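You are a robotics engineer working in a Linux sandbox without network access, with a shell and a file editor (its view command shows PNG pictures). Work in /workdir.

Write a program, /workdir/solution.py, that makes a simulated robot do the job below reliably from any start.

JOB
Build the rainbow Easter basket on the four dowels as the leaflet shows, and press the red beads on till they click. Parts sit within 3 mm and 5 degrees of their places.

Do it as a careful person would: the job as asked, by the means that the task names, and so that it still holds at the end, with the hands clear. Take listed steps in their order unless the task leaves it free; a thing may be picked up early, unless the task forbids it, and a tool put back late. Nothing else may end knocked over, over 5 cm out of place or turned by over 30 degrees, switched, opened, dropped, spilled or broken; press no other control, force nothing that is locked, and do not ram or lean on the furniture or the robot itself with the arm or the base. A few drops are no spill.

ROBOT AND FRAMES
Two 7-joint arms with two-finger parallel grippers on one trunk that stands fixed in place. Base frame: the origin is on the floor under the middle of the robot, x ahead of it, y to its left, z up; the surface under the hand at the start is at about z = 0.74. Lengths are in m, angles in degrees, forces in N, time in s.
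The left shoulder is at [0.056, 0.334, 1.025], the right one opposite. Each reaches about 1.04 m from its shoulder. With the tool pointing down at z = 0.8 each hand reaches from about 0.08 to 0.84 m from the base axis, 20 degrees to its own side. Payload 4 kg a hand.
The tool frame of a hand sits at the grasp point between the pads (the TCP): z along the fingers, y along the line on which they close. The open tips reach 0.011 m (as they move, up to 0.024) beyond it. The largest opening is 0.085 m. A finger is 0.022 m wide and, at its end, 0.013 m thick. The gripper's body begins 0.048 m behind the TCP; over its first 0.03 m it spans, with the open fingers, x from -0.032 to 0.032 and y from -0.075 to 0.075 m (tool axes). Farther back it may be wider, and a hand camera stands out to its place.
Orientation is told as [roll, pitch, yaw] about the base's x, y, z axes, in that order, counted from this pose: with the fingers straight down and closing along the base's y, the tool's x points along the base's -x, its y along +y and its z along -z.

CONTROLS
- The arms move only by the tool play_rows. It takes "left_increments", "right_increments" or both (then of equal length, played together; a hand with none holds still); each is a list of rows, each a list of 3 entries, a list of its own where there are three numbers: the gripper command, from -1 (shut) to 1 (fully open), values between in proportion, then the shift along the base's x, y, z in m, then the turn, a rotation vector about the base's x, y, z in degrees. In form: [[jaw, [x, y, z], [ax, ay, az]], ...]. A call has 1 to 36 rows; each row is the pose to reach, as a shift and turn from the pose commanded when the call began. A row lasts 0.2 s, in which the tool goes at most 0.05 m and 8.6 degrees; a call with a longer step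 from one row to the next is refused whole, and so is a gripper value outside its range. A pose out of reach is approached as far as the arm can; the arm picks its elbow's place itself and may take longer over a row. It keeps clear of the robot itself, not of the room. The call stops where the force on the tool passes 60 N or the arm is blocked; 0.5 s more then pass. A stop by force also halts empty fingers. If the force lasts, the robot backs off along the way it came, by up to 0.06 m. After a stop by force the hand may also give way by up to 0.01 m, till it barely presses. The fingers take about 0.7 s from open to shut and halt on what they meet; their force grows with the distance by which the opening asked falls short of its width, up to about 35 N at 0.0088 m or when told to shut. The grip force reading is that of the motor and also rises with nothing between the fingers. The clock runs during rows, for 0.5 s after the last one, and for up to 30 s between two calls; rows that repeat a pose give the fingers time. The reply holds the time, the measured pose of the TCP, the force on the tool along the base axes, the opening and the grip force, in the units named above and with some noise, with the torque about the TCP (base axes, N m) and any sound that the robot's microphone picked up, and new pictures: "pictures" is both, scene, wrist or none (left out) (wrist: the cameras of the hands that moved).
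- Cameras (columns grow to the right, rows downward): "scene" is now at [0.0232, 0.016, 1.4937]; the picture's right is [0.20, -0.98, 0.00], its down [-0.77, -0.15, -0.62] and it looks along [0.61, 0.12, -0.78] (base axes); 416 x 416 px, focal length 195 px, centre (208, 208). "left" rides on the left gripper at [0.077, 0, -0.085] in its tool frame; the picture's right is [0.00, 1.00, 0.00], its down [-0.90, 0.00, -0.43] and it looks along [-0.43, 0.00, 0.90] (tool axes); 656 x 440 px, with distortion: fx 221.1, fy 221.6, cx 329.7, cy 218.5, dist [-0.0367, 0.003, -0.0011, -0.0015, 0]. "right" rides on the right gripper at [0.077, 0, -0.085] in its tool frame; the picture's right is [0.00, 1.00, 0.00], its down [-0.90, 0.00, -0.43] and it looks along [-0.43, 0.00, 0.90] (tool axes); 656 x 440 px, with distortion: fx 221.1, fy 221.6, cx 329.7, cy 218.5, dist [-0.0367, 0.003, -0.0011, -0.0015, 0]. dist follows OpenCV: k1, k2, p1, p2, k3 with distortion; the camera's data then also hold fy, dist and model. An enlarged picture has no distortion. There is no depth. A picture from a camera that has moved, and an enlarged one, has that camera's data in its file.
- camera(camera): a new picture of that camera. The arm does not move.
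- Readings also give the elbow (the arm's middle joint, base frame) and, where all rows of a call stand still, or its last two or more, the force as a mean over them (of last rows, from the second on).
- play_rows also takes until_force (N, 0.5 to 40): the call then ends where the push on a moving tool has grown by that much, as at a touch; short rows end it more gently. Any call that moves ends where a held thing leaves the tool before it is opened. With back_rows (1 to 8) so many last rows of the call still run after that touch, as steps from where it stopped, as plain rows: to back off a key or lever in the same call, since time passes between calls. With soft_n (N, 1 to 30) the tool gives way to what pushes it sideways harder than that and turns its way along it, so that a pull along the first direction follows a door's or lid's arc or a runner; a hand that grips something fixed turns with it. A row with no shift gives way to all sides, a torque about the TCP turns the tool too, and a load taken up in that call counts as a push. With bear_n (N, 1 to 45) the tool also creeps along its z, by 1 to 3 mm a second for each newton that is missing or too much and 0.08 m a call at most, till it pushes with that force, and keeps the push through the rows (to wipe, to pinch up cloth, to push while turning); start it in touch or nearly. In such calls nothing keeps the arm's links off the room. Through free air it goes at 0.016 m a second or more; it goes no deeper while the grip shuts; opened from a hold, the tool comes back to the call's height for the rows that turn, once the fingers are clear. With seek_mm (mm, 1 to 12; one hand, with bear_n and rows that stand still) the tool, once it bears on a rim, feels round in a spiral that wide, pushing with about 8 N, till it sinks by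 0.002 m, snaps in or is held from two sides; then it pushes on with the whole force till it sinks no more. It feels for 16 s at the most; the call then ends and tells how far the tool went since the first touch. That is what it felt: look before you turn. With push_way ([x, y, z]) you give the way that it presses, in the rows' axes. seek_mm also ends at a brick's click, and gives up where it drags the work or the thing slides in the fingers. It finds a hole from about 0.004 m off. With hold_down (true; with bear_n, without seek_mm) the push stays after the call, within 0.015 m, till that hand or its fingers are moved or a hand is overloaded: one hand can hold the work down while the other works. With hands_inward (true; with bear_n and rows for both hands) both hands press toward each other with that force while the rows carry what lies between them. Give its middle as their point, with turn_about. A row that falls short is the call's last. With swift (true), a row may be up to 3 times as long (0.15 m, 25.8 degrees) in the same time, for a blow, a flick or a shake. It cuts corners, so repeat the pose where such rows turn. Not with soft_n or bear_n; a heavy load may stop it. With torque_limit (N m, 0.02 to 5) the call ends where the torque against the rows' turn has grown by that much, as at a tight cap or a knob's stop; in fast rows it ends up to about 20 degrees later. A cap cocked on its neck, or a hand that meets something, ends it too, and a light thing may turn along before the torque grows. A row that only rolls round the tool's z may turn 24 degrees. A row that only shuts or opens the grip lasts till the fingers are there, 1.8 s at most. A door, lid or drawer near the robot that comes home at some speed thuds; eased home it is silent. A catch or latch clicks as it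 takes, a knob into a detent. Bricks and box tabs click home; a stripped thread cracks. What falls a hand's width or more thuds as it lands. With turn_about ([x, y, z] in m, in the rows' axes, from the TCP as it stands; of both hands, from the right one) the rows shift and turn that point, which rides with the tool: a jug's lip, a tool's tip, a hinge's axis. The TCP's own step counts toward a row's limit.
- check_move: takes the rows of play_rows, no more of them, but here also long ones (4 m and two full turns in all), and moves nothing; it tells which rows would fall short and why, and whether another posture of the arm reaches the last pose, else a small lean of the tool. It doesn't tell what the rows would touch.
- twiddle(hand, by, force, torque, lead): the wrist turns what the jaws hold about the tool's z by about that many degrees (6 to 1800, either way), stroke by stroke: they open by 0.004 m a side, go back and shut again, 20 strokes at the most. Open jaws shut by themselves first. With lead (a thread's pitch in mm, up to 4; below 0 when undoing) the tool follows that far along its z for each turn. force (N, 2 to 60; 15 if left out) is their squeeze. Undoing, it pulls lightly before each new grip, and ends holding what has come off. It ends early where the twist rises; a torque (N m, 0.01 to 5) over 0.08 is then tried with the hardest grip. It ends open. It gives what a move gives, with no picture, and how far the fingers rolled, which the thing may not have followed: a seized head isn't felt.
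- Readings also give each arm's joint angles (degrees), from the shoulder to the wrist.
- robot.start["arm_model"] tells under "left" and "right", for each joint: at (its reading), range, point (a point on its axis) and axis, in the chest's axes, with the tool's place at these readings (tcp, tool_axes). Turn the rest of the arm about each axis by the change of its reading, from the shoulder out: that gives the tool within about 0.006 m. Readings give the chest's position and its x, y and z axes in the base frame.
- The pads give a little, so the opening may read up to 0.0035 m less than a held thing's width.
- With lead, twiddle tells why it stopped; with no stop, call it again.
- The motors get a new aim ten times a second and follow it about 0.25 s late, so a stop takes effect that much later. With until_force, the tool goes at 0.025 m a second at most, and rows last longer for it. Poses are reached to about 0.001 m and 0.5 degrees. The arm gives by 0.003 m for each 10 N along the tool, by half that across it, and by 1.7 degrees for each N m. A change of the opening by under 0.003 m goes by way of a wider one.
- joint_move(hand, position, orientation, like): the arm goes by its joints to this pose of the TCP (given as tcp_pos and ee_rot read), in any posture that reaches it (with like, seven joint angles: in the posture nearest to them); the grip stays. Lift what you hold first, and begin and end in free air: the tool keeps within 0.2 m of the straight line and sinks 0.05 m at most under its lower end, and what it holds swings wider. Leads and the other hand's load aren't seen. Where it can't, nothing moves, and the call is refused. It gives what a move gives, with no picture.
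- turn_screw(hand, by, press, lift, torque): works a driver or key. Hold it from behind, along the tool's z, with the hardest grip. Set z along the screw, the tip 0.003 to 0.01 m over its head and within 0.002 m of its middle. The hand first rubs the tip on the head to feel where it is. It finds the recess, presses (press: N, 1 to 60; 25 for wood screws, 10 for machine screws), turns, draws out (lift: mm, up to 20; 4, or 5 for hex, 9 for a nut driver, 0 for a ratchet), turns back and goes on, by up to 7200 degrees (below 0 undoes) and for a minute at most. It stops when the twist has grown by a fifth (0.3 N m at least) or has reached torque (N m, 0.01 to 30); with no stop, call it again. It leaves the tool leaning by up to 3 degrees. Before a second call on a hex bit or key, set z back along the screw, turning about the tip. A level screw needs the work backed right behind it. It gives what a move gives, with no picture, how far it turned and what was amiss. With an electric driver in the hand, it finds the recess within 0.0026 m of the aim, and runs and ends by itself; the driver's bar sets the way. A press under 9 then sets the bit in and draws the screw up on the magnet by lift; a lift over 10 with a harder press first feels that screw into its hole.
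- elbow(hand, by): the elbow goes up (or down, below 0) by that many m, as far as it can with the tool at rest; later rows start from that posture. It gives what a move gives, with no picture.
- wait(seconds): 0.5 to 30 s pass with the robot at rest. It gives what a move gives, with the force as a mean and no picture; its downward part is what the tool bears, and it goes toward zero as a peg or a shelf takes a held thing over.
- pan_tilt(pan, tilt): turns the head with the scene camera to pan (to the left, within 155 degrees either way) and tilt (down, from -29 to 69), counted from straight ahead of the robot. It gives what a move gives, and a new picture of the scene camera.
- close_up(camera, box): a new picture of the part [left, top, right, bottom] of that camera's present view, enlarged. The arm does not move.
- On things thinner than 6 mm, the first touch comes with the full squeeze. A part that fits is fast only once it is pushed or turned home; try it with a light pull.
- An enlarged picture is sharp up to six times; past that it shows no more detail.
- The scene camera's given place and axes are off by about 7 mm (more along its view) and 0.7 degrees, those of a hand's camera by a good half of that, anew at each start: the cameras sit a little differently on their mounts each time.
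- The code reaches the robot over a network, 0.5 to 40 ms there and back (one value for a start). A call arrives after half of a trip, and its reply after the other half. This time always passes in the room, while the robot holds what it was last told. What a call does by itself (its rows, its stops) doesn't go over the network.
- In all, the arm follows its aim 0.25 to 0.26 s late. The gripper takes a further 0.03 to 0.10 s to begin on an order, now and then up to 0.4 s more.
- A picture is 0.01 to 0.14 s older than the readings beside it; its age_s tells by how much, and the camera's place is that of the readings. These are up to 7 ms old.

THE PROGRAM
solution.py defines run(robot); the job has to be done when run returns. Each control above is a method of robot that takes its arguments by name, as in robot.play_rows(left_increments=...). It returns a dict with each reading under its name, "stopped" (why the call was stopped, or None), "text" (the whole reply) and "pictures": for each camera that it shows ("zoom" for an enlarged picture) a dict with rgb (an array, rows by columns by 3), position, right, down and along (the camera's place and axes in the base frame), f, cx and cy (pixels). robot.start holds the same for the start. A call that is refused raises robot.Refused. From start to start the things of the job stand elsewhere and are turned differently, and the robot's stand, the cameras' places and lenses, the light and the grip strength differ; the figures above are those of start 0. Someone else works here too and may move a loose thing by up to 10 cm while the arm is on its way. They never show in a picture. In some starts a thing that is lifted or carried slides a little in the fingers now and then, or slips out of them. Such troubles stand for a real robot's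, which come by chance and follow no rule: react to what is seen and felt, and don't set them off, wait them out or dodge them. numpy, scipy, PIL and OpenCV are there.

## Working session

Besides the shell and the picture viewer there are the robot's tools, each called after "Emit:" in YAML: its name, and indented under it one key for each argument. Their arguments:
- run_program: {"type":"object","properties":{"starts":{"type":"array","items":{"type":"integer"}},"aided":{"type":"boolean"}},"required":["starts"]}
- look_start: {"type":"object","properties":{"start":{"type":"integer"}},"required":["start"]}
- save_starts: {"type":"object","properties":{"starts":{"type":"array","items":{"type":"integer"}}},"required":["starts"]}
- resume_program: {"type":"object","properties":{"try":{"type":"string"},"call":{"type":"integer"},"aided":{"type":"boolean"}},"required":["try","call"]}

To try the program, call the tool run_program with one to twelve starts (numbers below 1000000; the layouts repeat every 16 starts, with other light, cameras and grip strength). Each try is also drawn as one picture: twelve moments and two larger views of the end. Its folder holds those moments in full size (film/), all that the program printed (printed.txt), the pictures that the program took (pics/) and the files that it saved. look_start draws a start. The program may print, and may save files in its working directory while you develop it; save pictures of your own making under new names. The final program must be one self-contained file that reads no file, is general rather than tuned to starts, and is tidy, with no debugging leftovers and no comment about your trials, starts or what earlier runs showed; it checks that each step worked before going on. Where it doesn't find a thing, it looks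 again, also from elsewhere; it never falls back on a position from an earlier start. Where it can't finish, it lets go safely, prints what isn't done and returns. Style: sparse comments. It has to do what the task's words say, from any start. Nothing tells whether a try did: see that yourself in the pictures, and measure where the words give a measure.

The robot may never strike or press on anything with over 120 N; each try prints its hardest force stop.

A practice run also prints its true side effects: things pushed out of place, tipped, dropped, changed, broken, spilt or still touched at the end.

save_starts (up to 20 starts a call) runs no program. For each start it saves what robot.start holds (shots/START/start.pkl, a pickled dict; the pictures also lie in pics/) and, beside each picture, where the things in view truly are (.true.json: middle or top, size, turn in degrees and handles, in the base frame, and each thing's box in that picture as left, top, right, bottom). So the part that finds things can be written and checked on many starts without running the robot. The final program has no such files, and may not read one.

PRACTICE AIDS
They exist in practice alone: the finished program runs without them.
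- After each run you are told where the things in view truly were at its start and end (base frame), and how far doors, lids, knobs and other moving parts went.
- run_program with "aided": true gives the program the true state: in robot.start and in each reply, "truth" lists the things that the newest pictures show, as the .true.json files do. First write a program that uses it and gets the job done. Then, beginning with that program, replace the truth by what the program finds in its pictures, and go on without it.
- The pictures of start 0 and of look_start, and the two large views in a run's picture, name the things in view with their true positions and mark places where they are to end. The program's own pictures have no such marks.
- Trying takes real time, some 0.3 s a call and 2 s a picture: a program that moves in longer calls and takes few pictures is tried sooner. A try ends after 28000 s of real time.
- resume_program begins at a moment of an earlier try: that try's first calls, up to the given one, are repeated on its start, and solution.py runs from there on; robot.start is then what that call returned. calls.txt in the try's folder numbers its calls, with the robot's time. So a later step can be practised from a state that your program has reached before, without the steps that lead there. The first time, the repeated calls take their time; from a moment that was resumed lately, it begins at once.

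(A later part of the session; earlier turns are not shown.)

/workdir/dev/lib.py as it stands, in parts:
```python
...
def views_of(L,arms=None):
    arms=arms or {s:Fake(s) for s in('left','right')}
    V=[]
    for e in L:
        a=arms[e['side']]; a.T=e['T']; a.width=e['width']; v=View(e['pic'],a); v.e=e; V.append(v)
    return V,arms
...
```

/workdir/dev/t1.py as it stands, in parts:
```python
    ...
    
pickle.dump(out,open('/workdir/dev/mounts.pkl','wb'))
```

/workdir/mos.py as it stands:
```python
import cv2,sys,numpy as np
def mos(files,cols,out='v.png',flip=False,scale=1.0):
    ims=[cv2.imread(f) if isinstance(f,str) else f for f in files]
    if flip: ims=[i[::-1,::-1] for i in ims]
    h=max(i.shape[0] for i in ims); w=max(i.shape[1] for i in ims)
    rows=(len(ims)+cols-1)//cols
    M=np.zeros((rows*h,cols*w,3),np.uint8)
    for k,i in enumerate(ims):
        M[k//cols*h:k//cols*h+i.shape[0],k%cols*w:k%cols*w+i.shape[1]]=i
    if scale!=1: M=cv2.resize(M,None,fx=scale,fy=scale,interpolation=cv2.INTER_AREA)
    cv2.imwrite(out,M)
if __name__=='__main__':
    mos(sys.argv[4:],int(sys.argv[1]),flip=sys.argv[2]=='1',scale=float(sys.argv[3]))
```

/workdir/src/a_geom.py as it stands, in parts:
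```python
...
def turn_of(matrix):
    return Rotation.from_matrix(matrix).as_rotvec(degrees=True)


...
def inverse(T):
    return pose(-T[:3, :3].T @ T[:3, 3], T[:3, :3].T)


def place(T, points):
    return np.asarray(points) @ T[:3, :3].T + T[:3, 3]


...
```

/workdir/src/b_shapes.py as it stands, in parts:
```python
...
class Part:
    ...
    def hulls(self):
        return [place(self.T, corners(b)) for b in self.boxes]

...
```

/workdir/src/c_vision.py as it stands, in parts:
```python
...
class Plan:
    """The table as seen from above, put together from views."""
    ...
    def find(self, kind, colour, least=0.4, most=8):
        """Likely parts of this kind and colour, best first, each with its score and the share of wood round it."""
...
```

View /workdir/v.png

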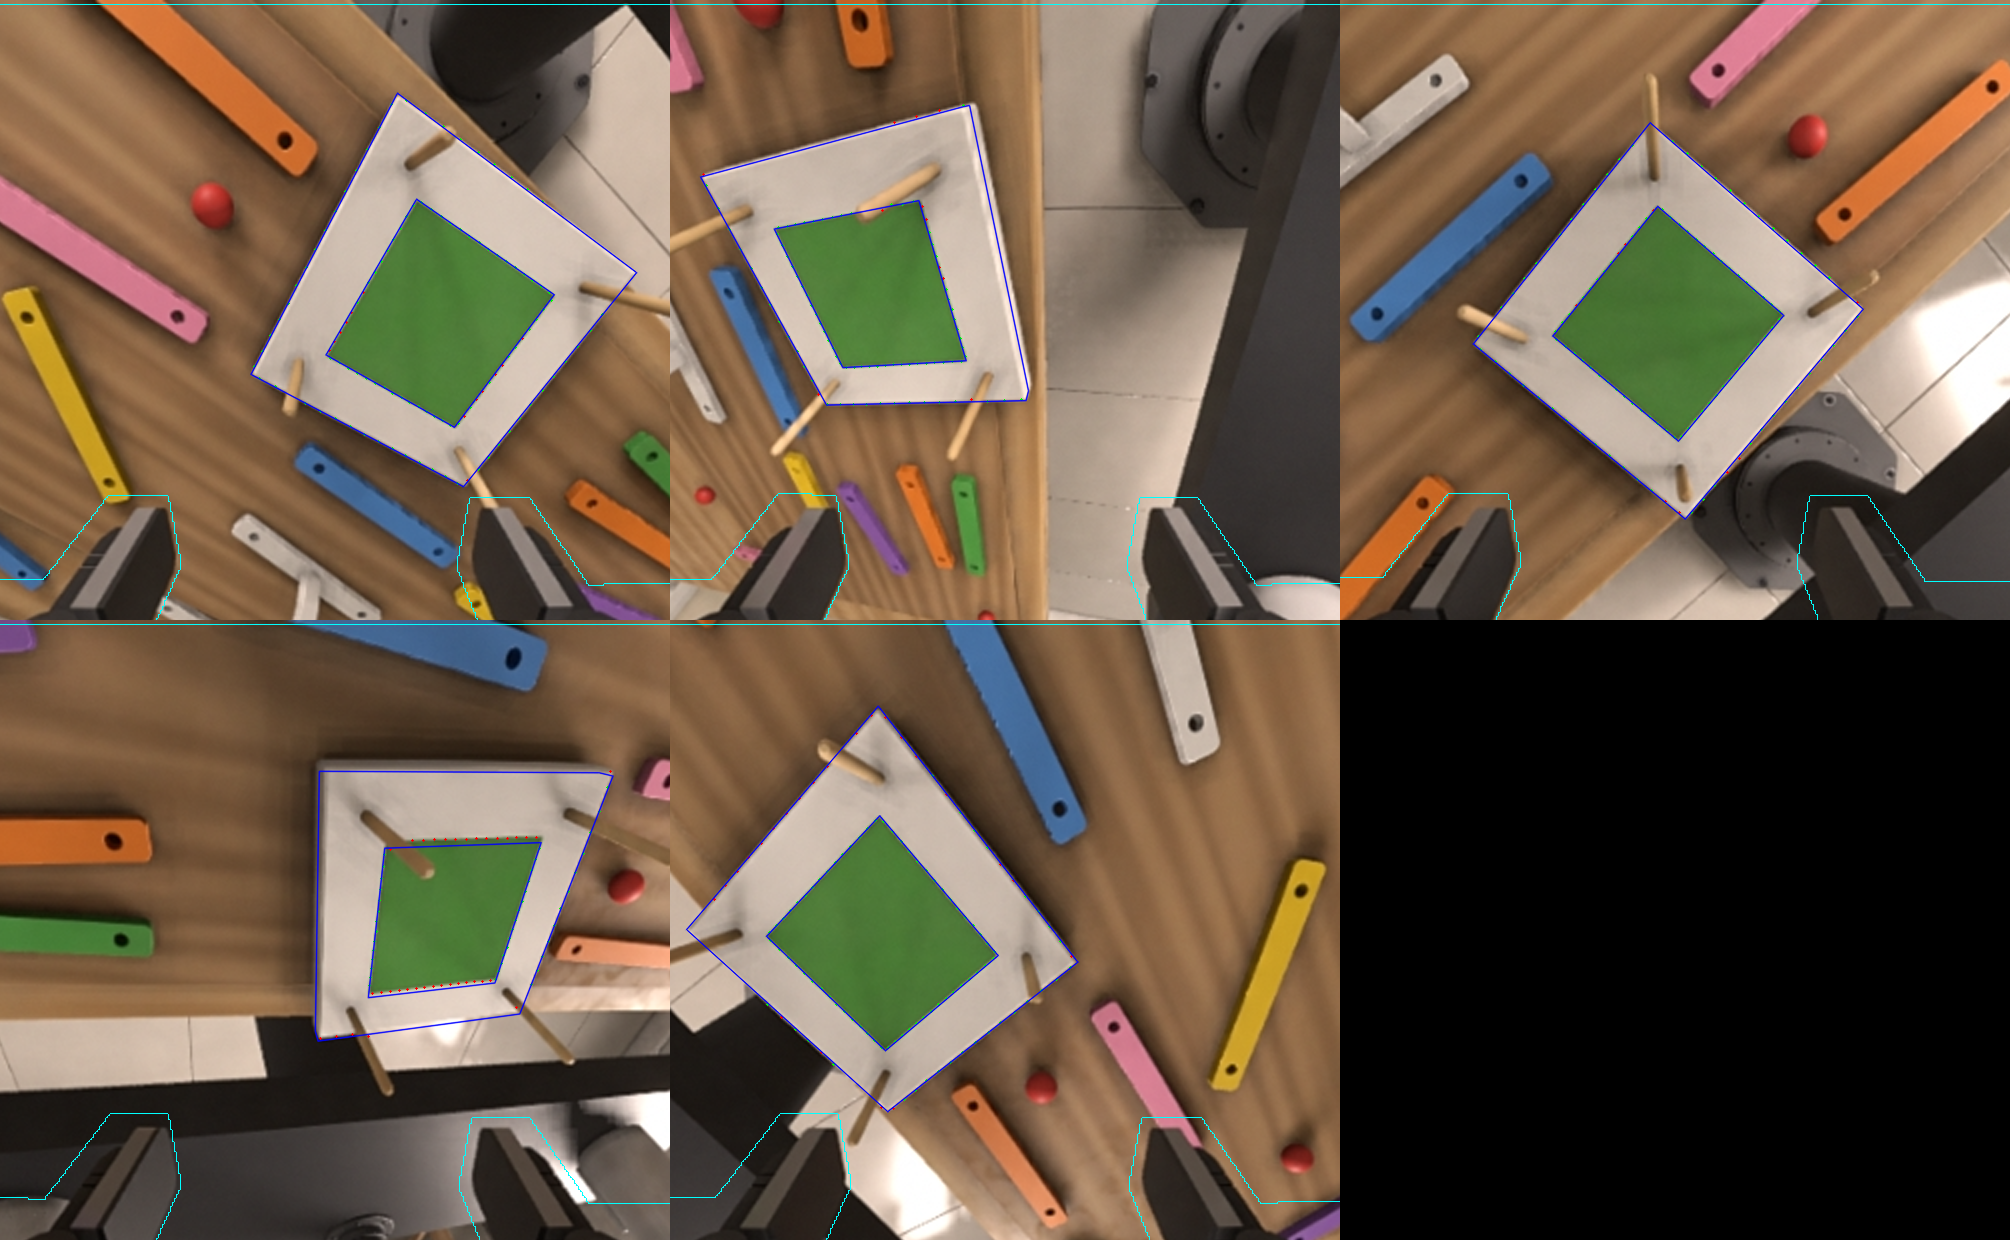

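```bash
cd /workdir/dev && cat > t3.py <<'E'
from lib import *
for f in sorted(glob.glob('/workdir/runs/009*/log.pkl')):
    V,arms=views_of(pickle.load(open(f,'rb')))
    C=[inverse(v.tool)@v.nominal for v in V]
    med=np.median([c[:3,3] for c in C],0); R=Rotation.from_matrix([c[:3,:3] for c in C]).mean().as_matrix()
    d=np.array([np.linalg.norm(c[:3,3]-med)*1e3 for c in C]); a=np.array([np.linalg.norm(turn_of(c[:3,:3]@R.T)) for c in C])
    print(f[-12:-8],med*1e3,R[:,2],[(i,round(d[i],1),round(a[i],2),V[i].picture['age_s']) for i in range(len(V)) if d[i]>.5 or a[i]>.15])
E
python t3.py | sed 's/np.float64//g'; sed -n 1,22p ../runs/009_start29/calls.txt
```

```text
rt17 [ 76.835   0.06  -83.901] [-0.43  -0.     0.903] [(1, (0.5), (0.09), 0.016), (4, (0.5), (0.03), 0.031), (12, (0.5), (0.05), 0.04), (16, (0.5), (0.08), 0.034), (17, (0.5), (0.05), 0.04), (21, (1.1), (0.05), 0.039), (22, (0.9), (0.06), 0.039), (23, (0.7), (0.07), 0.029), (24, (0.9), (0.06), 0.018), (25, (1.0), (0.05), 0.034), (26, (0.9), (0.06), 0.037), (27, (0.9), (0.07), 0.013), (28, (1.2), (0.03), 0.03), (29, (0.9), (0.05), 0.027), (30, (1.1), (0.05), 0.021), (31, (0.8), (0.04), 0.026), (32, (1.1), (0.07), 0.02), (33, (0.9), (0.05), 0.028)]
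rt18 [ 76.841   0.    -84.336] [-0.43  -0.001  0.903] [(0, (0.5), (0.1), 0.102), (1, (0.7), (0.13), 0.093), (2, (0.5), (0.08), 0.096), (3, (0.7), (0.06), 0.097), (4, (0.6), (0.02), 0.094), (5, (0.8), (0.09), 0.105), (6, (0.9), (0.1), 0.087), (7, (0.5), (0.08), 0.094), (8, (0.8), (0.06), 0.085), (9, (0.6), (0.07), 0.092), (10, (0.6), (0.06), 0.092), (11, (0.6), (0.1), 0.099), (12, (0.5), (0.07), 0.095), (13, (0.7), (0.12), 0.075), (14, (0.6), (0.1), 0.077), (15, (0.6), (0.06), 0.081), (18, (1.0), (0.13), 0.084), (19, (0.7), (0.11), 0.073), (20, (0.5), (0.05), 0.096), (22, (0.5), (0.07), 0.104), (23, (0.6), (0.07), 0.083), (26, (0.7), (0.08), 0.104), (29, (0.6), (0.14), 0.076), (32, (0.5), (0.06), 0.09), (33, (0.6), (0.04), 0.104)]
rt20 [ 76.87   -0.117 -84.259] [-0.43  -0.     0.903] [(0, (0.9), (0.07), 0.023), (1, (0.5), (0.11), 0.026), (2, (0.7), (0.04), 0.037), (4, (0.9), (0.05), 0.031), (5, (0.6), (0.09), 0.046), (7, (0.5), (0.04), 0.054), (8, (0.7), (0.08), 0.05), (9, (0.5), (0.08), 0.039), (10, (0.6), (0.05), 0.031), (11, (0.6), (0.03), 0.023), (13, (0.6), (0.04), 0.036), (14, (0.7), (0.07), 0.045), (15, (0.9), (0.04), 0.026), (16, (1.0), (0.07), 0.041), (17, (0.8), (0.1), 0.053), (18, (0.8), (0.06), 0.051), (19, (0.7), (0.06), 0.033), (21, (0.8), (0.06), 0.024), (22, (0.6), (0.03), 0.039), (24, (0.6), (0.04), 0.026), (25, (0.9), (0.05), 0.025), (27, (0.5), (0.03), 0.04), (28, (0.6), (0.09), 0.05)]
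rt22 [ 76.94   -0.048 -84.102] [-0.429 -0.     0.903] [(2, (0.5), (0.14), 0.014), (7, (0.7), (0.12), 0.04), (8, (0.5), (0.22), 0.031), (11, (0.5), (0.15), 0.019), (12, (0.6), (0.18), 0.028), (13, (0.7), (0.1), 0.027), (15, (0.6), (0.17), 0.028), (16, (0.3), (0.17), 0.042), (18, (0.5), (0.03), 0.024), (19, (0.7), (0.15), 0.045), (20, (0.7), (0.15), 0.038), (21, (0.6), (0.1), 0.029), (23, (0.6), (0.17), 0.012), (24, (0.8), (0.09), 0.02), (25, (0.7), (0.09), 0.039), (26, (1.1), (0.12), 0.025), (27, (0.6), (0.13), 0.04), (28, (0.7), (0.15), 0.013), (29, (0.9), (0.13), 0.044), (30, (0.9), (0.13), 0.044), (31, (0.5), (0.16), 0.036), (32, (0.6), (0.08), 0.045), (33, (0.9), (0.13), 0.023)]
rt24 [ 76.934   0.131 -84.303] [-0.43   0.001  0.903] [(0, (0.7), (0.06), 0.023), (1, (0.5), (0.05), 0.042), (8, (0.6), (0.08), 0.032), (10, (0.6), (0.06), 0.033), (14, (0.6), (0.06), 0.041), (15, (0.5), (0.04), 0.036), (16, (0.6), (0.04), 0.029), (18, (0.5), (0.1), 0.03), (23, (0.5), (0.02), 0.049), (24, (0.5), (0.03), 0.021), (25, (0.6), (0.06), 0.02), (27, (0.7), (0.08), 0.052), (30, (0.6), (0.07), 0.041)]
rt26 [ 76.869  -0.179 -83.968] [-0.43  -0.001  0.903] [(0, (0.6), (0.16), 0.05), (1, (0.5), (0.17), 0.045), (2, (0.9), (0.09), 0.023), (4, (0.5), (0.09), 0.05), (5, (0.8), (0.1), 0.055), (7, (0.7), (0.17), 0.028), (8, (0.6), (0.16), 0.035), (12, (0.5), (0.1), 0.034), (14, (0.6), (0.07), 0.027), (16, (0.5), (0.1), 0.05), (17, (1.1), (0.19), 0.032), (18, (0.9), (0.14), 0.043), (19, (0.9), (0.08), 0.052), (20, (0.9), (0.1), 0.026), (21, (1.0), (0.03), 0.038), (22, (0.7), (0.06), 0.026), (23, (1.1), (0.1), 0.022), (24, (1.2), (0.09), 0.045), (25, (0.7), (0.09), 0.052), (26, (1.0), (0.09), 0.047), (27, (0.6), (0.08), 0.04), (28, (0.8), (0.07), 0.036), (29, (0.7), (0.1), 0.032), (30, (0.7), (0.06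), 0.043), (31, (1.2), (0.11), 0.029)]
rt27 [ 76.922  -0.082 -84.333] [-0.43   0.     0.903] [(0, (0.7), (0.04), 0.111), (1, (0.6), (0.09), 0.112), (2, (0.5), (0.03), 0.102), (4, (0.6), (0.1), 0.125), (8, (0.6), (0.06), 0.095), (9, (0.5), (0.05), 0.103), (11, (0.5), (0.07), 0.107), (12, (0.7), (0.07), 0.108), (13, (0.6), (0.07), 0.122), (16, (0.6), (0.05), 0.125), (18, (0.5), (0.08), 0.099), (24, (0.7), (0.09), 0.099), (25, (0.6), (0.05), 0.096), (26, (0.6), (0.03), 0.11), (28, (0.7), (0.08), 0.098), (30, (0.7), (0.07), 0.119)]
rt28 [ 76.942   0.007 -83.948] [-0.43  -0.     0.903] [(0, (0.7), (0.16), 0.051), (1, (0.3), (0.16), 0.028), (2, (0.6), (0.07), 0.044), (3, (0.6), (0.02), 0.026), (5, (0.7), (0.04), 0.052), (6, (0.5), (0.07), 0.027), (7, (0.7), (0.16), 0.056), (11, (0.2), (0.15), 0.024), (17, (0.8), (0.13), 0.045), (18, (0.8), (0.1), 0.032), (20, (0.4), (0.16), 0.054), (23, (1.0), (0.16), 0.033), (24, (0.9), (0.1), 0.043), (25, (0.8), (0.12), 0.031), (26, (0.5), (0.03), 0.039), (27, (0.8), (0.17), 0.056), (28, (0.9), (0.07), 0.033), (29, (1.0), (0.08), 0.048), (30, (1.1), (0.09), 0.029), (31, (0.8), (0.08), 0.029), (32, (0.9), (0.18), 0.038), (33, (0.9), (0.1), 0.039), (34, (0.8), (0.11), 0.032), (35, (1.1), (0.13), 0.042)]
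rt29 [ 76.771   0.025 -84.215] [-0.431 -0.     0.903] [(1, (0.6), (0.06), 0.129), (5, (0.5), (0.08), 0.116), (7, (0.7), (0.09), 0.118), (9, (0.5), (0.04), 0.133), (17, (0.8), (0.08), 0.118), (20, (0.9), (0.05), 0.126), (22, (0.8), (0.04), 0.127), (23, (0.6), (0.09), 0.112), (24, (0.6), (0.09), 0.105), (26, (0.5), (0.04), 0.107), (27, (0.5), (0.03), 0.132), (28, (0.7), (0.06), 0.114), (29, (0.6), (0.03), 0.105), (30, (0.5), (0.08), 0.124), (31, (0.5), (0.08), 0.112)]
1 4.1 s play_rows
2 8.6 s play_rows
3 12.9 s play_rows
4 13.6 s play_rows
5 13.6 s camera
6 15.6 s play_rows
7 15.6 s camera
8 18.0 s play_rows
9 18.0 s camera
10 20.4 s play_rows
11 20.4 s camera
12 22.4 s play_rows
13 22.4 s camera
14 24.5 s play_rows
15 24.5 s camera
16 26.1 s play_rows
17 26.1 s camera
18 29.2 s play_rows
19 29.2 s close_up
20 30.5 s play_rows
21 31.2 s play_rows
22 31.2 s close_up
```

```bash
cd /workdir/dev && cat > t3.py <<'E'
from lib import *
for f in sorted(glob.glob('/workdir/runs/009*/log.pkl'))[:9:2]:
    V,arms=views_of(pickle.load(open(f,'rb')))
    for s in arms:
        W=[v for v in V if v.arm.side==s]
        A=np.vstack([np.c_[v.tool[:3,:3],np.eye(3)] for v in W]); b=np.concatenate([v.nominal[:3,3]-v.tool[:3,3] for v in W])
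        x=np.linalg.lstsq(A,b,rcond=None)[0]; r=(b-A@x).reshape(-1,3)
        print(f[-12:-8],s,x*1e3,r.std(0)*1e3)
        if '29' in f:
            for v in W: print('    ',v.e['tag'],v.tool[:3,3],(v.nominal[:3,3]-place(v.tool,[.077,0,-.0841]))*1e3)
E
python t3.py; cat ../start0/pics/000_left.json; python - <<'E'
import pickle
d=pickle.load(open('/workdir/shots/0/start.pkl','rb')); print(d.keys()); print(d['arm_model']['left'])
E
```

```text
rt17 left [ 76.796   0.037 -84.549   0.261  -0.141  -0.738] [0.125 0.17  0.152]
rt17 right [ 76.785  -0.029 -84.109   0.095  -0.293   0.676] [0.19  0.127 0.129]
rt20 left [ 76.906   0.038 -84.345   0.002   0.324  -0.61 ] [0.161 0.118 0.121]
rt20 right [ 76.847   0.023 -84.753   0.242   0.136   0.039] [0.244 0.114 0.172]
rt24 left [ 76.823  -0.027 -84.294   0.159  -0.251  -0.272] [0.173 0.12  0.182]
rt24 right [ 76.887  -0.019 -84.423  -0.025  -0.265   0.221] [0.105 0.151 0.136]
rt27 left [ 76.822  -0.089 -84.645   0.203  -0.156  -0.691] [0.11  0.183 0.181]
rt27 right [ 76.862  -0.126 -84.13    0.081  -0.283   0.543] [0.133 0.111 0.111]
rt29 left [ 76.897  -0.017 -84.363  -0.21   -0.103  -0.431] [0.145 0.126 0.165]
     cal [0.427 0.015 0.917] [-0.058  0.053 -0.165]
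     cal [0.258 0.044 0.92 ] [-0.406  0.023 -0.259]
     cal [0.307 0.101 0.897] [-0.396  0.054  0.119]
     cal [0.362 0.155 0.92 ] [-0.219 -0.093 -0.155]
     cal [ 0.401 -0.012  0.918] [-0.322 -0.417 -0.2  ]
     survey [0.546 0.296 0.988] [-0.653  0.187 -0.134]
     survey [0.326 0.295 0.988] [ 0.037 -0.033 -0.269]
     look [0.693 0.136 0.96 ] [-0.235  0.025 -0.564]
     look [0.605 0.146 0.959] [-0.17   0.008  0.   ]
     look [0.727 0.364 0.871] [-0.126 -0.309 -0.03 ]
     look [0.64  0.343 0.874] [-0.274 -0.002 -0.168]
     look [0.452 0.33  0.876] [-0.116 -0.072 -0.065]
     look [0.363 0.321 0.876] [-0.111  0.007 -0.3  ]
     look [0.568 0.483 0.879] [-0.214 -0.053 -0.368]
     look [0.562 0.392 0.877] [-0.508 -0.019 -0.268]
     look [0.263 0.424 0.881] [-0.18  -0.214 -0.031]
     look [0.345 0.388 0.883] [-0.265 -0.157 -0.031]
rt29 right [ 76.768   0.104 -84.712  -0.221   0.134  -0.006] [0.112 0.177 0.139]
     cal [ 0.363 -0.022  0.916] [-0.183 -0.017  0.8  ]
     cal [ 0.488 -0.018  0.897] [ 0.101 -0.174  0.421]
     cal [ 0.314 -0.02   0.897] [-0.395 -0.242  0.341]
     cal [0.283 0.151 0.897] [-0.516  0.427  0.754]
     cal [0.303 0.029 0.917] [-0.418  0.241  0.532]
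     survey [ 0.547 -0.206  0.987] [-0.6   -0.112  0.8  ]
     survey [ 0.327 -0.205  0.988] [-0.2    0.041  0.701]
     look [ 0.6   -0.152  0.87 ] [-0.262 -0.602  0.54 ]
     look [ 0.688 -0.178  0.87 ] [-0.148 -0.223  0.505]
     look [ 0.4   -0.211  0.877] [-0.566  0.404  0.335]
     look [ 0.322 -0.254  0.876] [-0.384  0.339  0.535]
     look [ 0.453 -0.088  0.876] [-0.358 -0.028  0.74 ]
     look [ 0.521 -0.145  0.875] [-0.274 -0.218  0.669]
     look [ 0.384 -0.177  0.876] [-0.014  0.111  0.535]
     look [ 0.474 -0.175  0.877] [-0.095  0.101  0.535]
{"position": [0.3969, 0.335, 1.1808], "right": [-0.0014, 1.0, 0.0005], "down": [0.9024, 0.001, 0.431], "along": [0.431, 0.001, -0.9024], "f": 221.1, "cx": 329.7, "cy": 218.5, "fy": 221.6, "dist": [-0.0367, 0.003, -0.0011, -0.0015, 0], "model": "radial", "age_s": 0.03}dict_keys(['stopped', 'text', 'time_s', 'left_tcp_pos', 'left_ee_rot', 'left_wrist_force', 'left_wrist_torque', 'left_gripper_width', 'left_finger_force', 'left_joint angles', 'left_elbow', 'right_tcp_pos', 'right_ee_rot', 'right_wrist_force', 'right_wrist_torque', 'right_gripper_width', 'right_finger_force', 'right_joint angles', 'right_elbow', 'chest position', 'chest axes', 'head pan, tilt', 'pictures', 'arm_model'])
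{'at': [-45.8, 30.98, -77.56, 79.57, 30.23, 92.6, 151.75], 'range': [[-175.0, 175.0], [-126.0, 126.0], [-175.0, 175.0], [2.0, 145.0], [-175.0, 175.0], [-117.0, 117.0], [-175.0, 175.0]], 'point': [[0.06, 0.33, -0.1284], [0.0561, 0.3337, 0.0], [0.1271, 0.4158, 0.1804], [0.1998, 0.4887, 0.3639], [0.3805, 0.3854, 0.3768], [0.4737, 0.3352, 0.3817], [0.4737, 0.335, 0.2142]], 'axis': [[0.0, 0.0, -1.0], [-0.7169, 0.6972, 0.0], [0.3589, 0.369, 0.8574], [0.4293, 0.7504, -0.5026], [0.8801, -0.4726, 0.0461], [0.4731, 0.881, 0.0004], [0.001, 0.0, -1.0]], 'slides': [False, False, False, False, False, False, False], 'tcp': [0.4739, 0.335, 0.0722], 'tool_axes': [[-1.0, -0.0003, -0.001], [-0.0003, 1.0, -0.0001], [0.001, 0.0, -1.0]]}
```

```bash
cd /workdir/dev && cat > t4.py <<'E'
from lib import *
M=pickle.load(open('mounts.pkl','rb'))
ims=[]
for f in sorted(glob.glob('/workdir/runs/009*/log.pkl')):
    V,arms=views_of(pickle.load(open(f,'rb')))
    for a in arms.values(): a.mount,B=M[f,a.side]
    W=[v for v in V if v.e['tag']!='look']; t0=time.time()
    P=Plan(W,B[:3,3]+[.13,0,0],(.36,.62)); t1=time.time()
    im=np.clip(P.rgb,0,255).astype(np.uint8)[...,::-1].copy()
    line=[]
    for kind,c in [(Slat,c) for c in RAINBOW]+[(Hoop,'white'),(Bead,'red')]:
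        F=P.find(kind,c,.3); line.append(c[:2]+' '+' '.join('%d/%d'%(p.score*100,np.nan_to_num(p.setting)*100) for p in F))
        for p in F:
            for h in p.hulls()[:2]: cv2.polylines(im,[cv2.convexHull(((h[:,:2]-P.grid[0,0,:2])/P.CELL).astype(np.int32))],True,(0,255,0) if p.setting>.4 else (0,0,255))
    print(f[-12:-8],round(t1-t0,1),round(time.time()-t1,1),' | '.join(line))
    ims.append(im.transpose(1,0,2)[::-1,::-1])
mos(ims,3,'/workdir/v.png')
E
python t4.py
```

```text
rt17 1.8 19.2 pu 98/98 98/86 36/85 35/89 34/50 34/49 | bl 99/99 96/95 36/87 35/94 33/88 33/83 | gr 99/100 99/94 40/25 39/26 38/27 37/25 36/88 35/92 | ye 99/100 95/99 35/94 33/92 33/80 32/94 | or 98/100 97/78 35/89 34/46 34/79 33/94 | pi 99/97 85/57 35/70 35/63 34/45 30/26 | wh 86/91 69/89 69/88 59/69 55/83 55/85 55/12 53/67 | re 99/100 98/99 97/100 95/98
rt18 1.7 19.5 pu 98/99 96/100 37/91 34/64 33/94 33/92 | bl 99/100 99/99 36/88 36/94 34/93 34/92 | gr 99/99 96/95 40/22 39/27 39/26 39/19 37/90 36/25 | ye 98/99 97/99 36/94 35/81 34/83 33/84 | or 76/74 75/100 34/58 | pi 98/99 92/100 34/95 34/95 34/95 | wh 87/90 70/82 69/85 56/79 48/76 45/93 44/52 42/50 | re 100/100 99/99 98/100 98/100 65/0 52/1 31/13
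rt20 1.8 19.0 pu 99/95 98/100 36/91 34/89 34/86 33/94 | bl 99/93 99/99 36/72 35/71 35/91 35/83 | gr 99/99 99/95 40/26 39/28 38/27 37/28 36/90 35/88 | ye 99/83 98/99 35/87 35/94 35/91 34/40 | or 98/99 97/93 35/94 35/91 34/52 33/88 | pi 97/98 96/95 41/40 36/76 34/90 34/78 34/52 | wh 87/92 69/87 68/89 53/87 53/81 48/32 46/66 45/47 | re 100/100 99/100 99/100 98/98 42/17 36/9
rt22 1.7 19.1 pu 99/85 98/100 36/83 36/41 35/93 34/95 | bl 99/100 98/93 36/87 36/80 35/93 35/69 | gr 98/97 98/96 40/26 38/5 37/28 36/30 36/79 36/90 | ye 99/99 98/98 36/95 36/93 34/81 33/84 | or 98/92 82/68 37/82 35/48 30/50 | pi 98/100 98/99 36/75 34/93 34/94 33/90 31/8 | wh 91/92 76/92 74/86 62/91 61/83 51/72 51/91 50/16 | re 100/100 99/100 99/97 95/100 34/1
rt24 1.6 18.8 pu 98/94 97/99 36/94 35/87 35/82 33/63 | bl 99/100 99/95 48/0 35/93 34/91 34/76 33/88 31/0 | gr 99/100 99/98 69/1 53/2 40/25 38/26 37/26 37/26 | ye 98/91 97/97 36/83 36/84 33/91 32/88 | or 99/91 99/96 35/86 35/85 35/85 34/80 | pi 99/99 99/99 47/0 35/86 34/67 34/94 33/77 31/25 | wh 96/99 79/96 78/94 65/94 63/90 51/94 51/81 51/53 | re 98/100 98/99 97/100 92/64
rt26 1.6 19.7 pu 98/85 98/99 35/92 35/42 34/84 33/89 | bl 100/99 99/100 35/90 35/79 35/68 34/91 | gr 99/100 99/99 68/4 47/3 39/28 38/26 38/30 37/29 | ye 98/99 98/100 35/94 35/94 34/94 33/78 | or 96/99 96/99 34/64 34/89 34/77 33/86 | pi 99/99 99/100 48/8 36/79 35/91 35/82 34/85 | wh 86/92 67/88 67/89 55/88 52/85 47/16 47/60 47/89 | re 100/100 100/99 99/100 98/100
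rt27 1.8 18.8 pu 99/99 97/47 36/42 36/90 34/46 34/82 | bl 99/98 98/99 36/86 36/74 36/90 33/94 | gr 99/99 99/99 40/17 39/28 39/25 38/13 35/92 35/13 | ye 99/99 98/100 35/73 35/92 35/88 34/86 | or 98/98 98/99 36/88 34/53 34/86 34/95 | pi 98/99 98/99 36/88 35/55 35/94 34/94 | wh 88/89 69/84 67/82 52/79 50/75 43/71 42/50 42/79 | re 98/100 96/100 95/96 95/100 31/7
rt28 1.7 18.9 pu 98/68 98/96 37/57 35/53 35/71 34/94 | bl 99/98 98/95 36/82 35/91 35/73 34/88 | gr 99/100 99/94 44/19 40/28 39/28 38/26 38/27 36/57 | ye 99/93 97/98 35/94 35/94 35/77 35/87 | or 97/69 94/97 33/89 33/72 32/46 30/86 | pi 99/98 99/100 36/87 36/82 35/87 35/89 31/12 | wh 86/91 69/86 62/84 53/37 52/78 49/26 47/78 47/73 | re 99/100 98/100 97/100 95/92 52/1 50/0 43/2 32/19
rt29 1.5 17.8 pu 99/100 99/98 36/83 34/86 34/94 33/95 | bl 99/100 99/99 38/74 35/93 35/86 34/91 30/0 | gr 99/88 99/100 38/28 38/26 38/19 37/24 36/71 35/76 | ye 99/98 99/98 36/92 35/87 35/81 35/90 | or 98/94 98/87 35/48 35/73 35/88 34/82 | pi 99/99 95/99 34/93 34/87 34/73 34/94 | wh 82/94 69/91 66/90 54/89 53/89 50/58 45/60 42/45 | re 99/100 99/99 98/96 96/100
```

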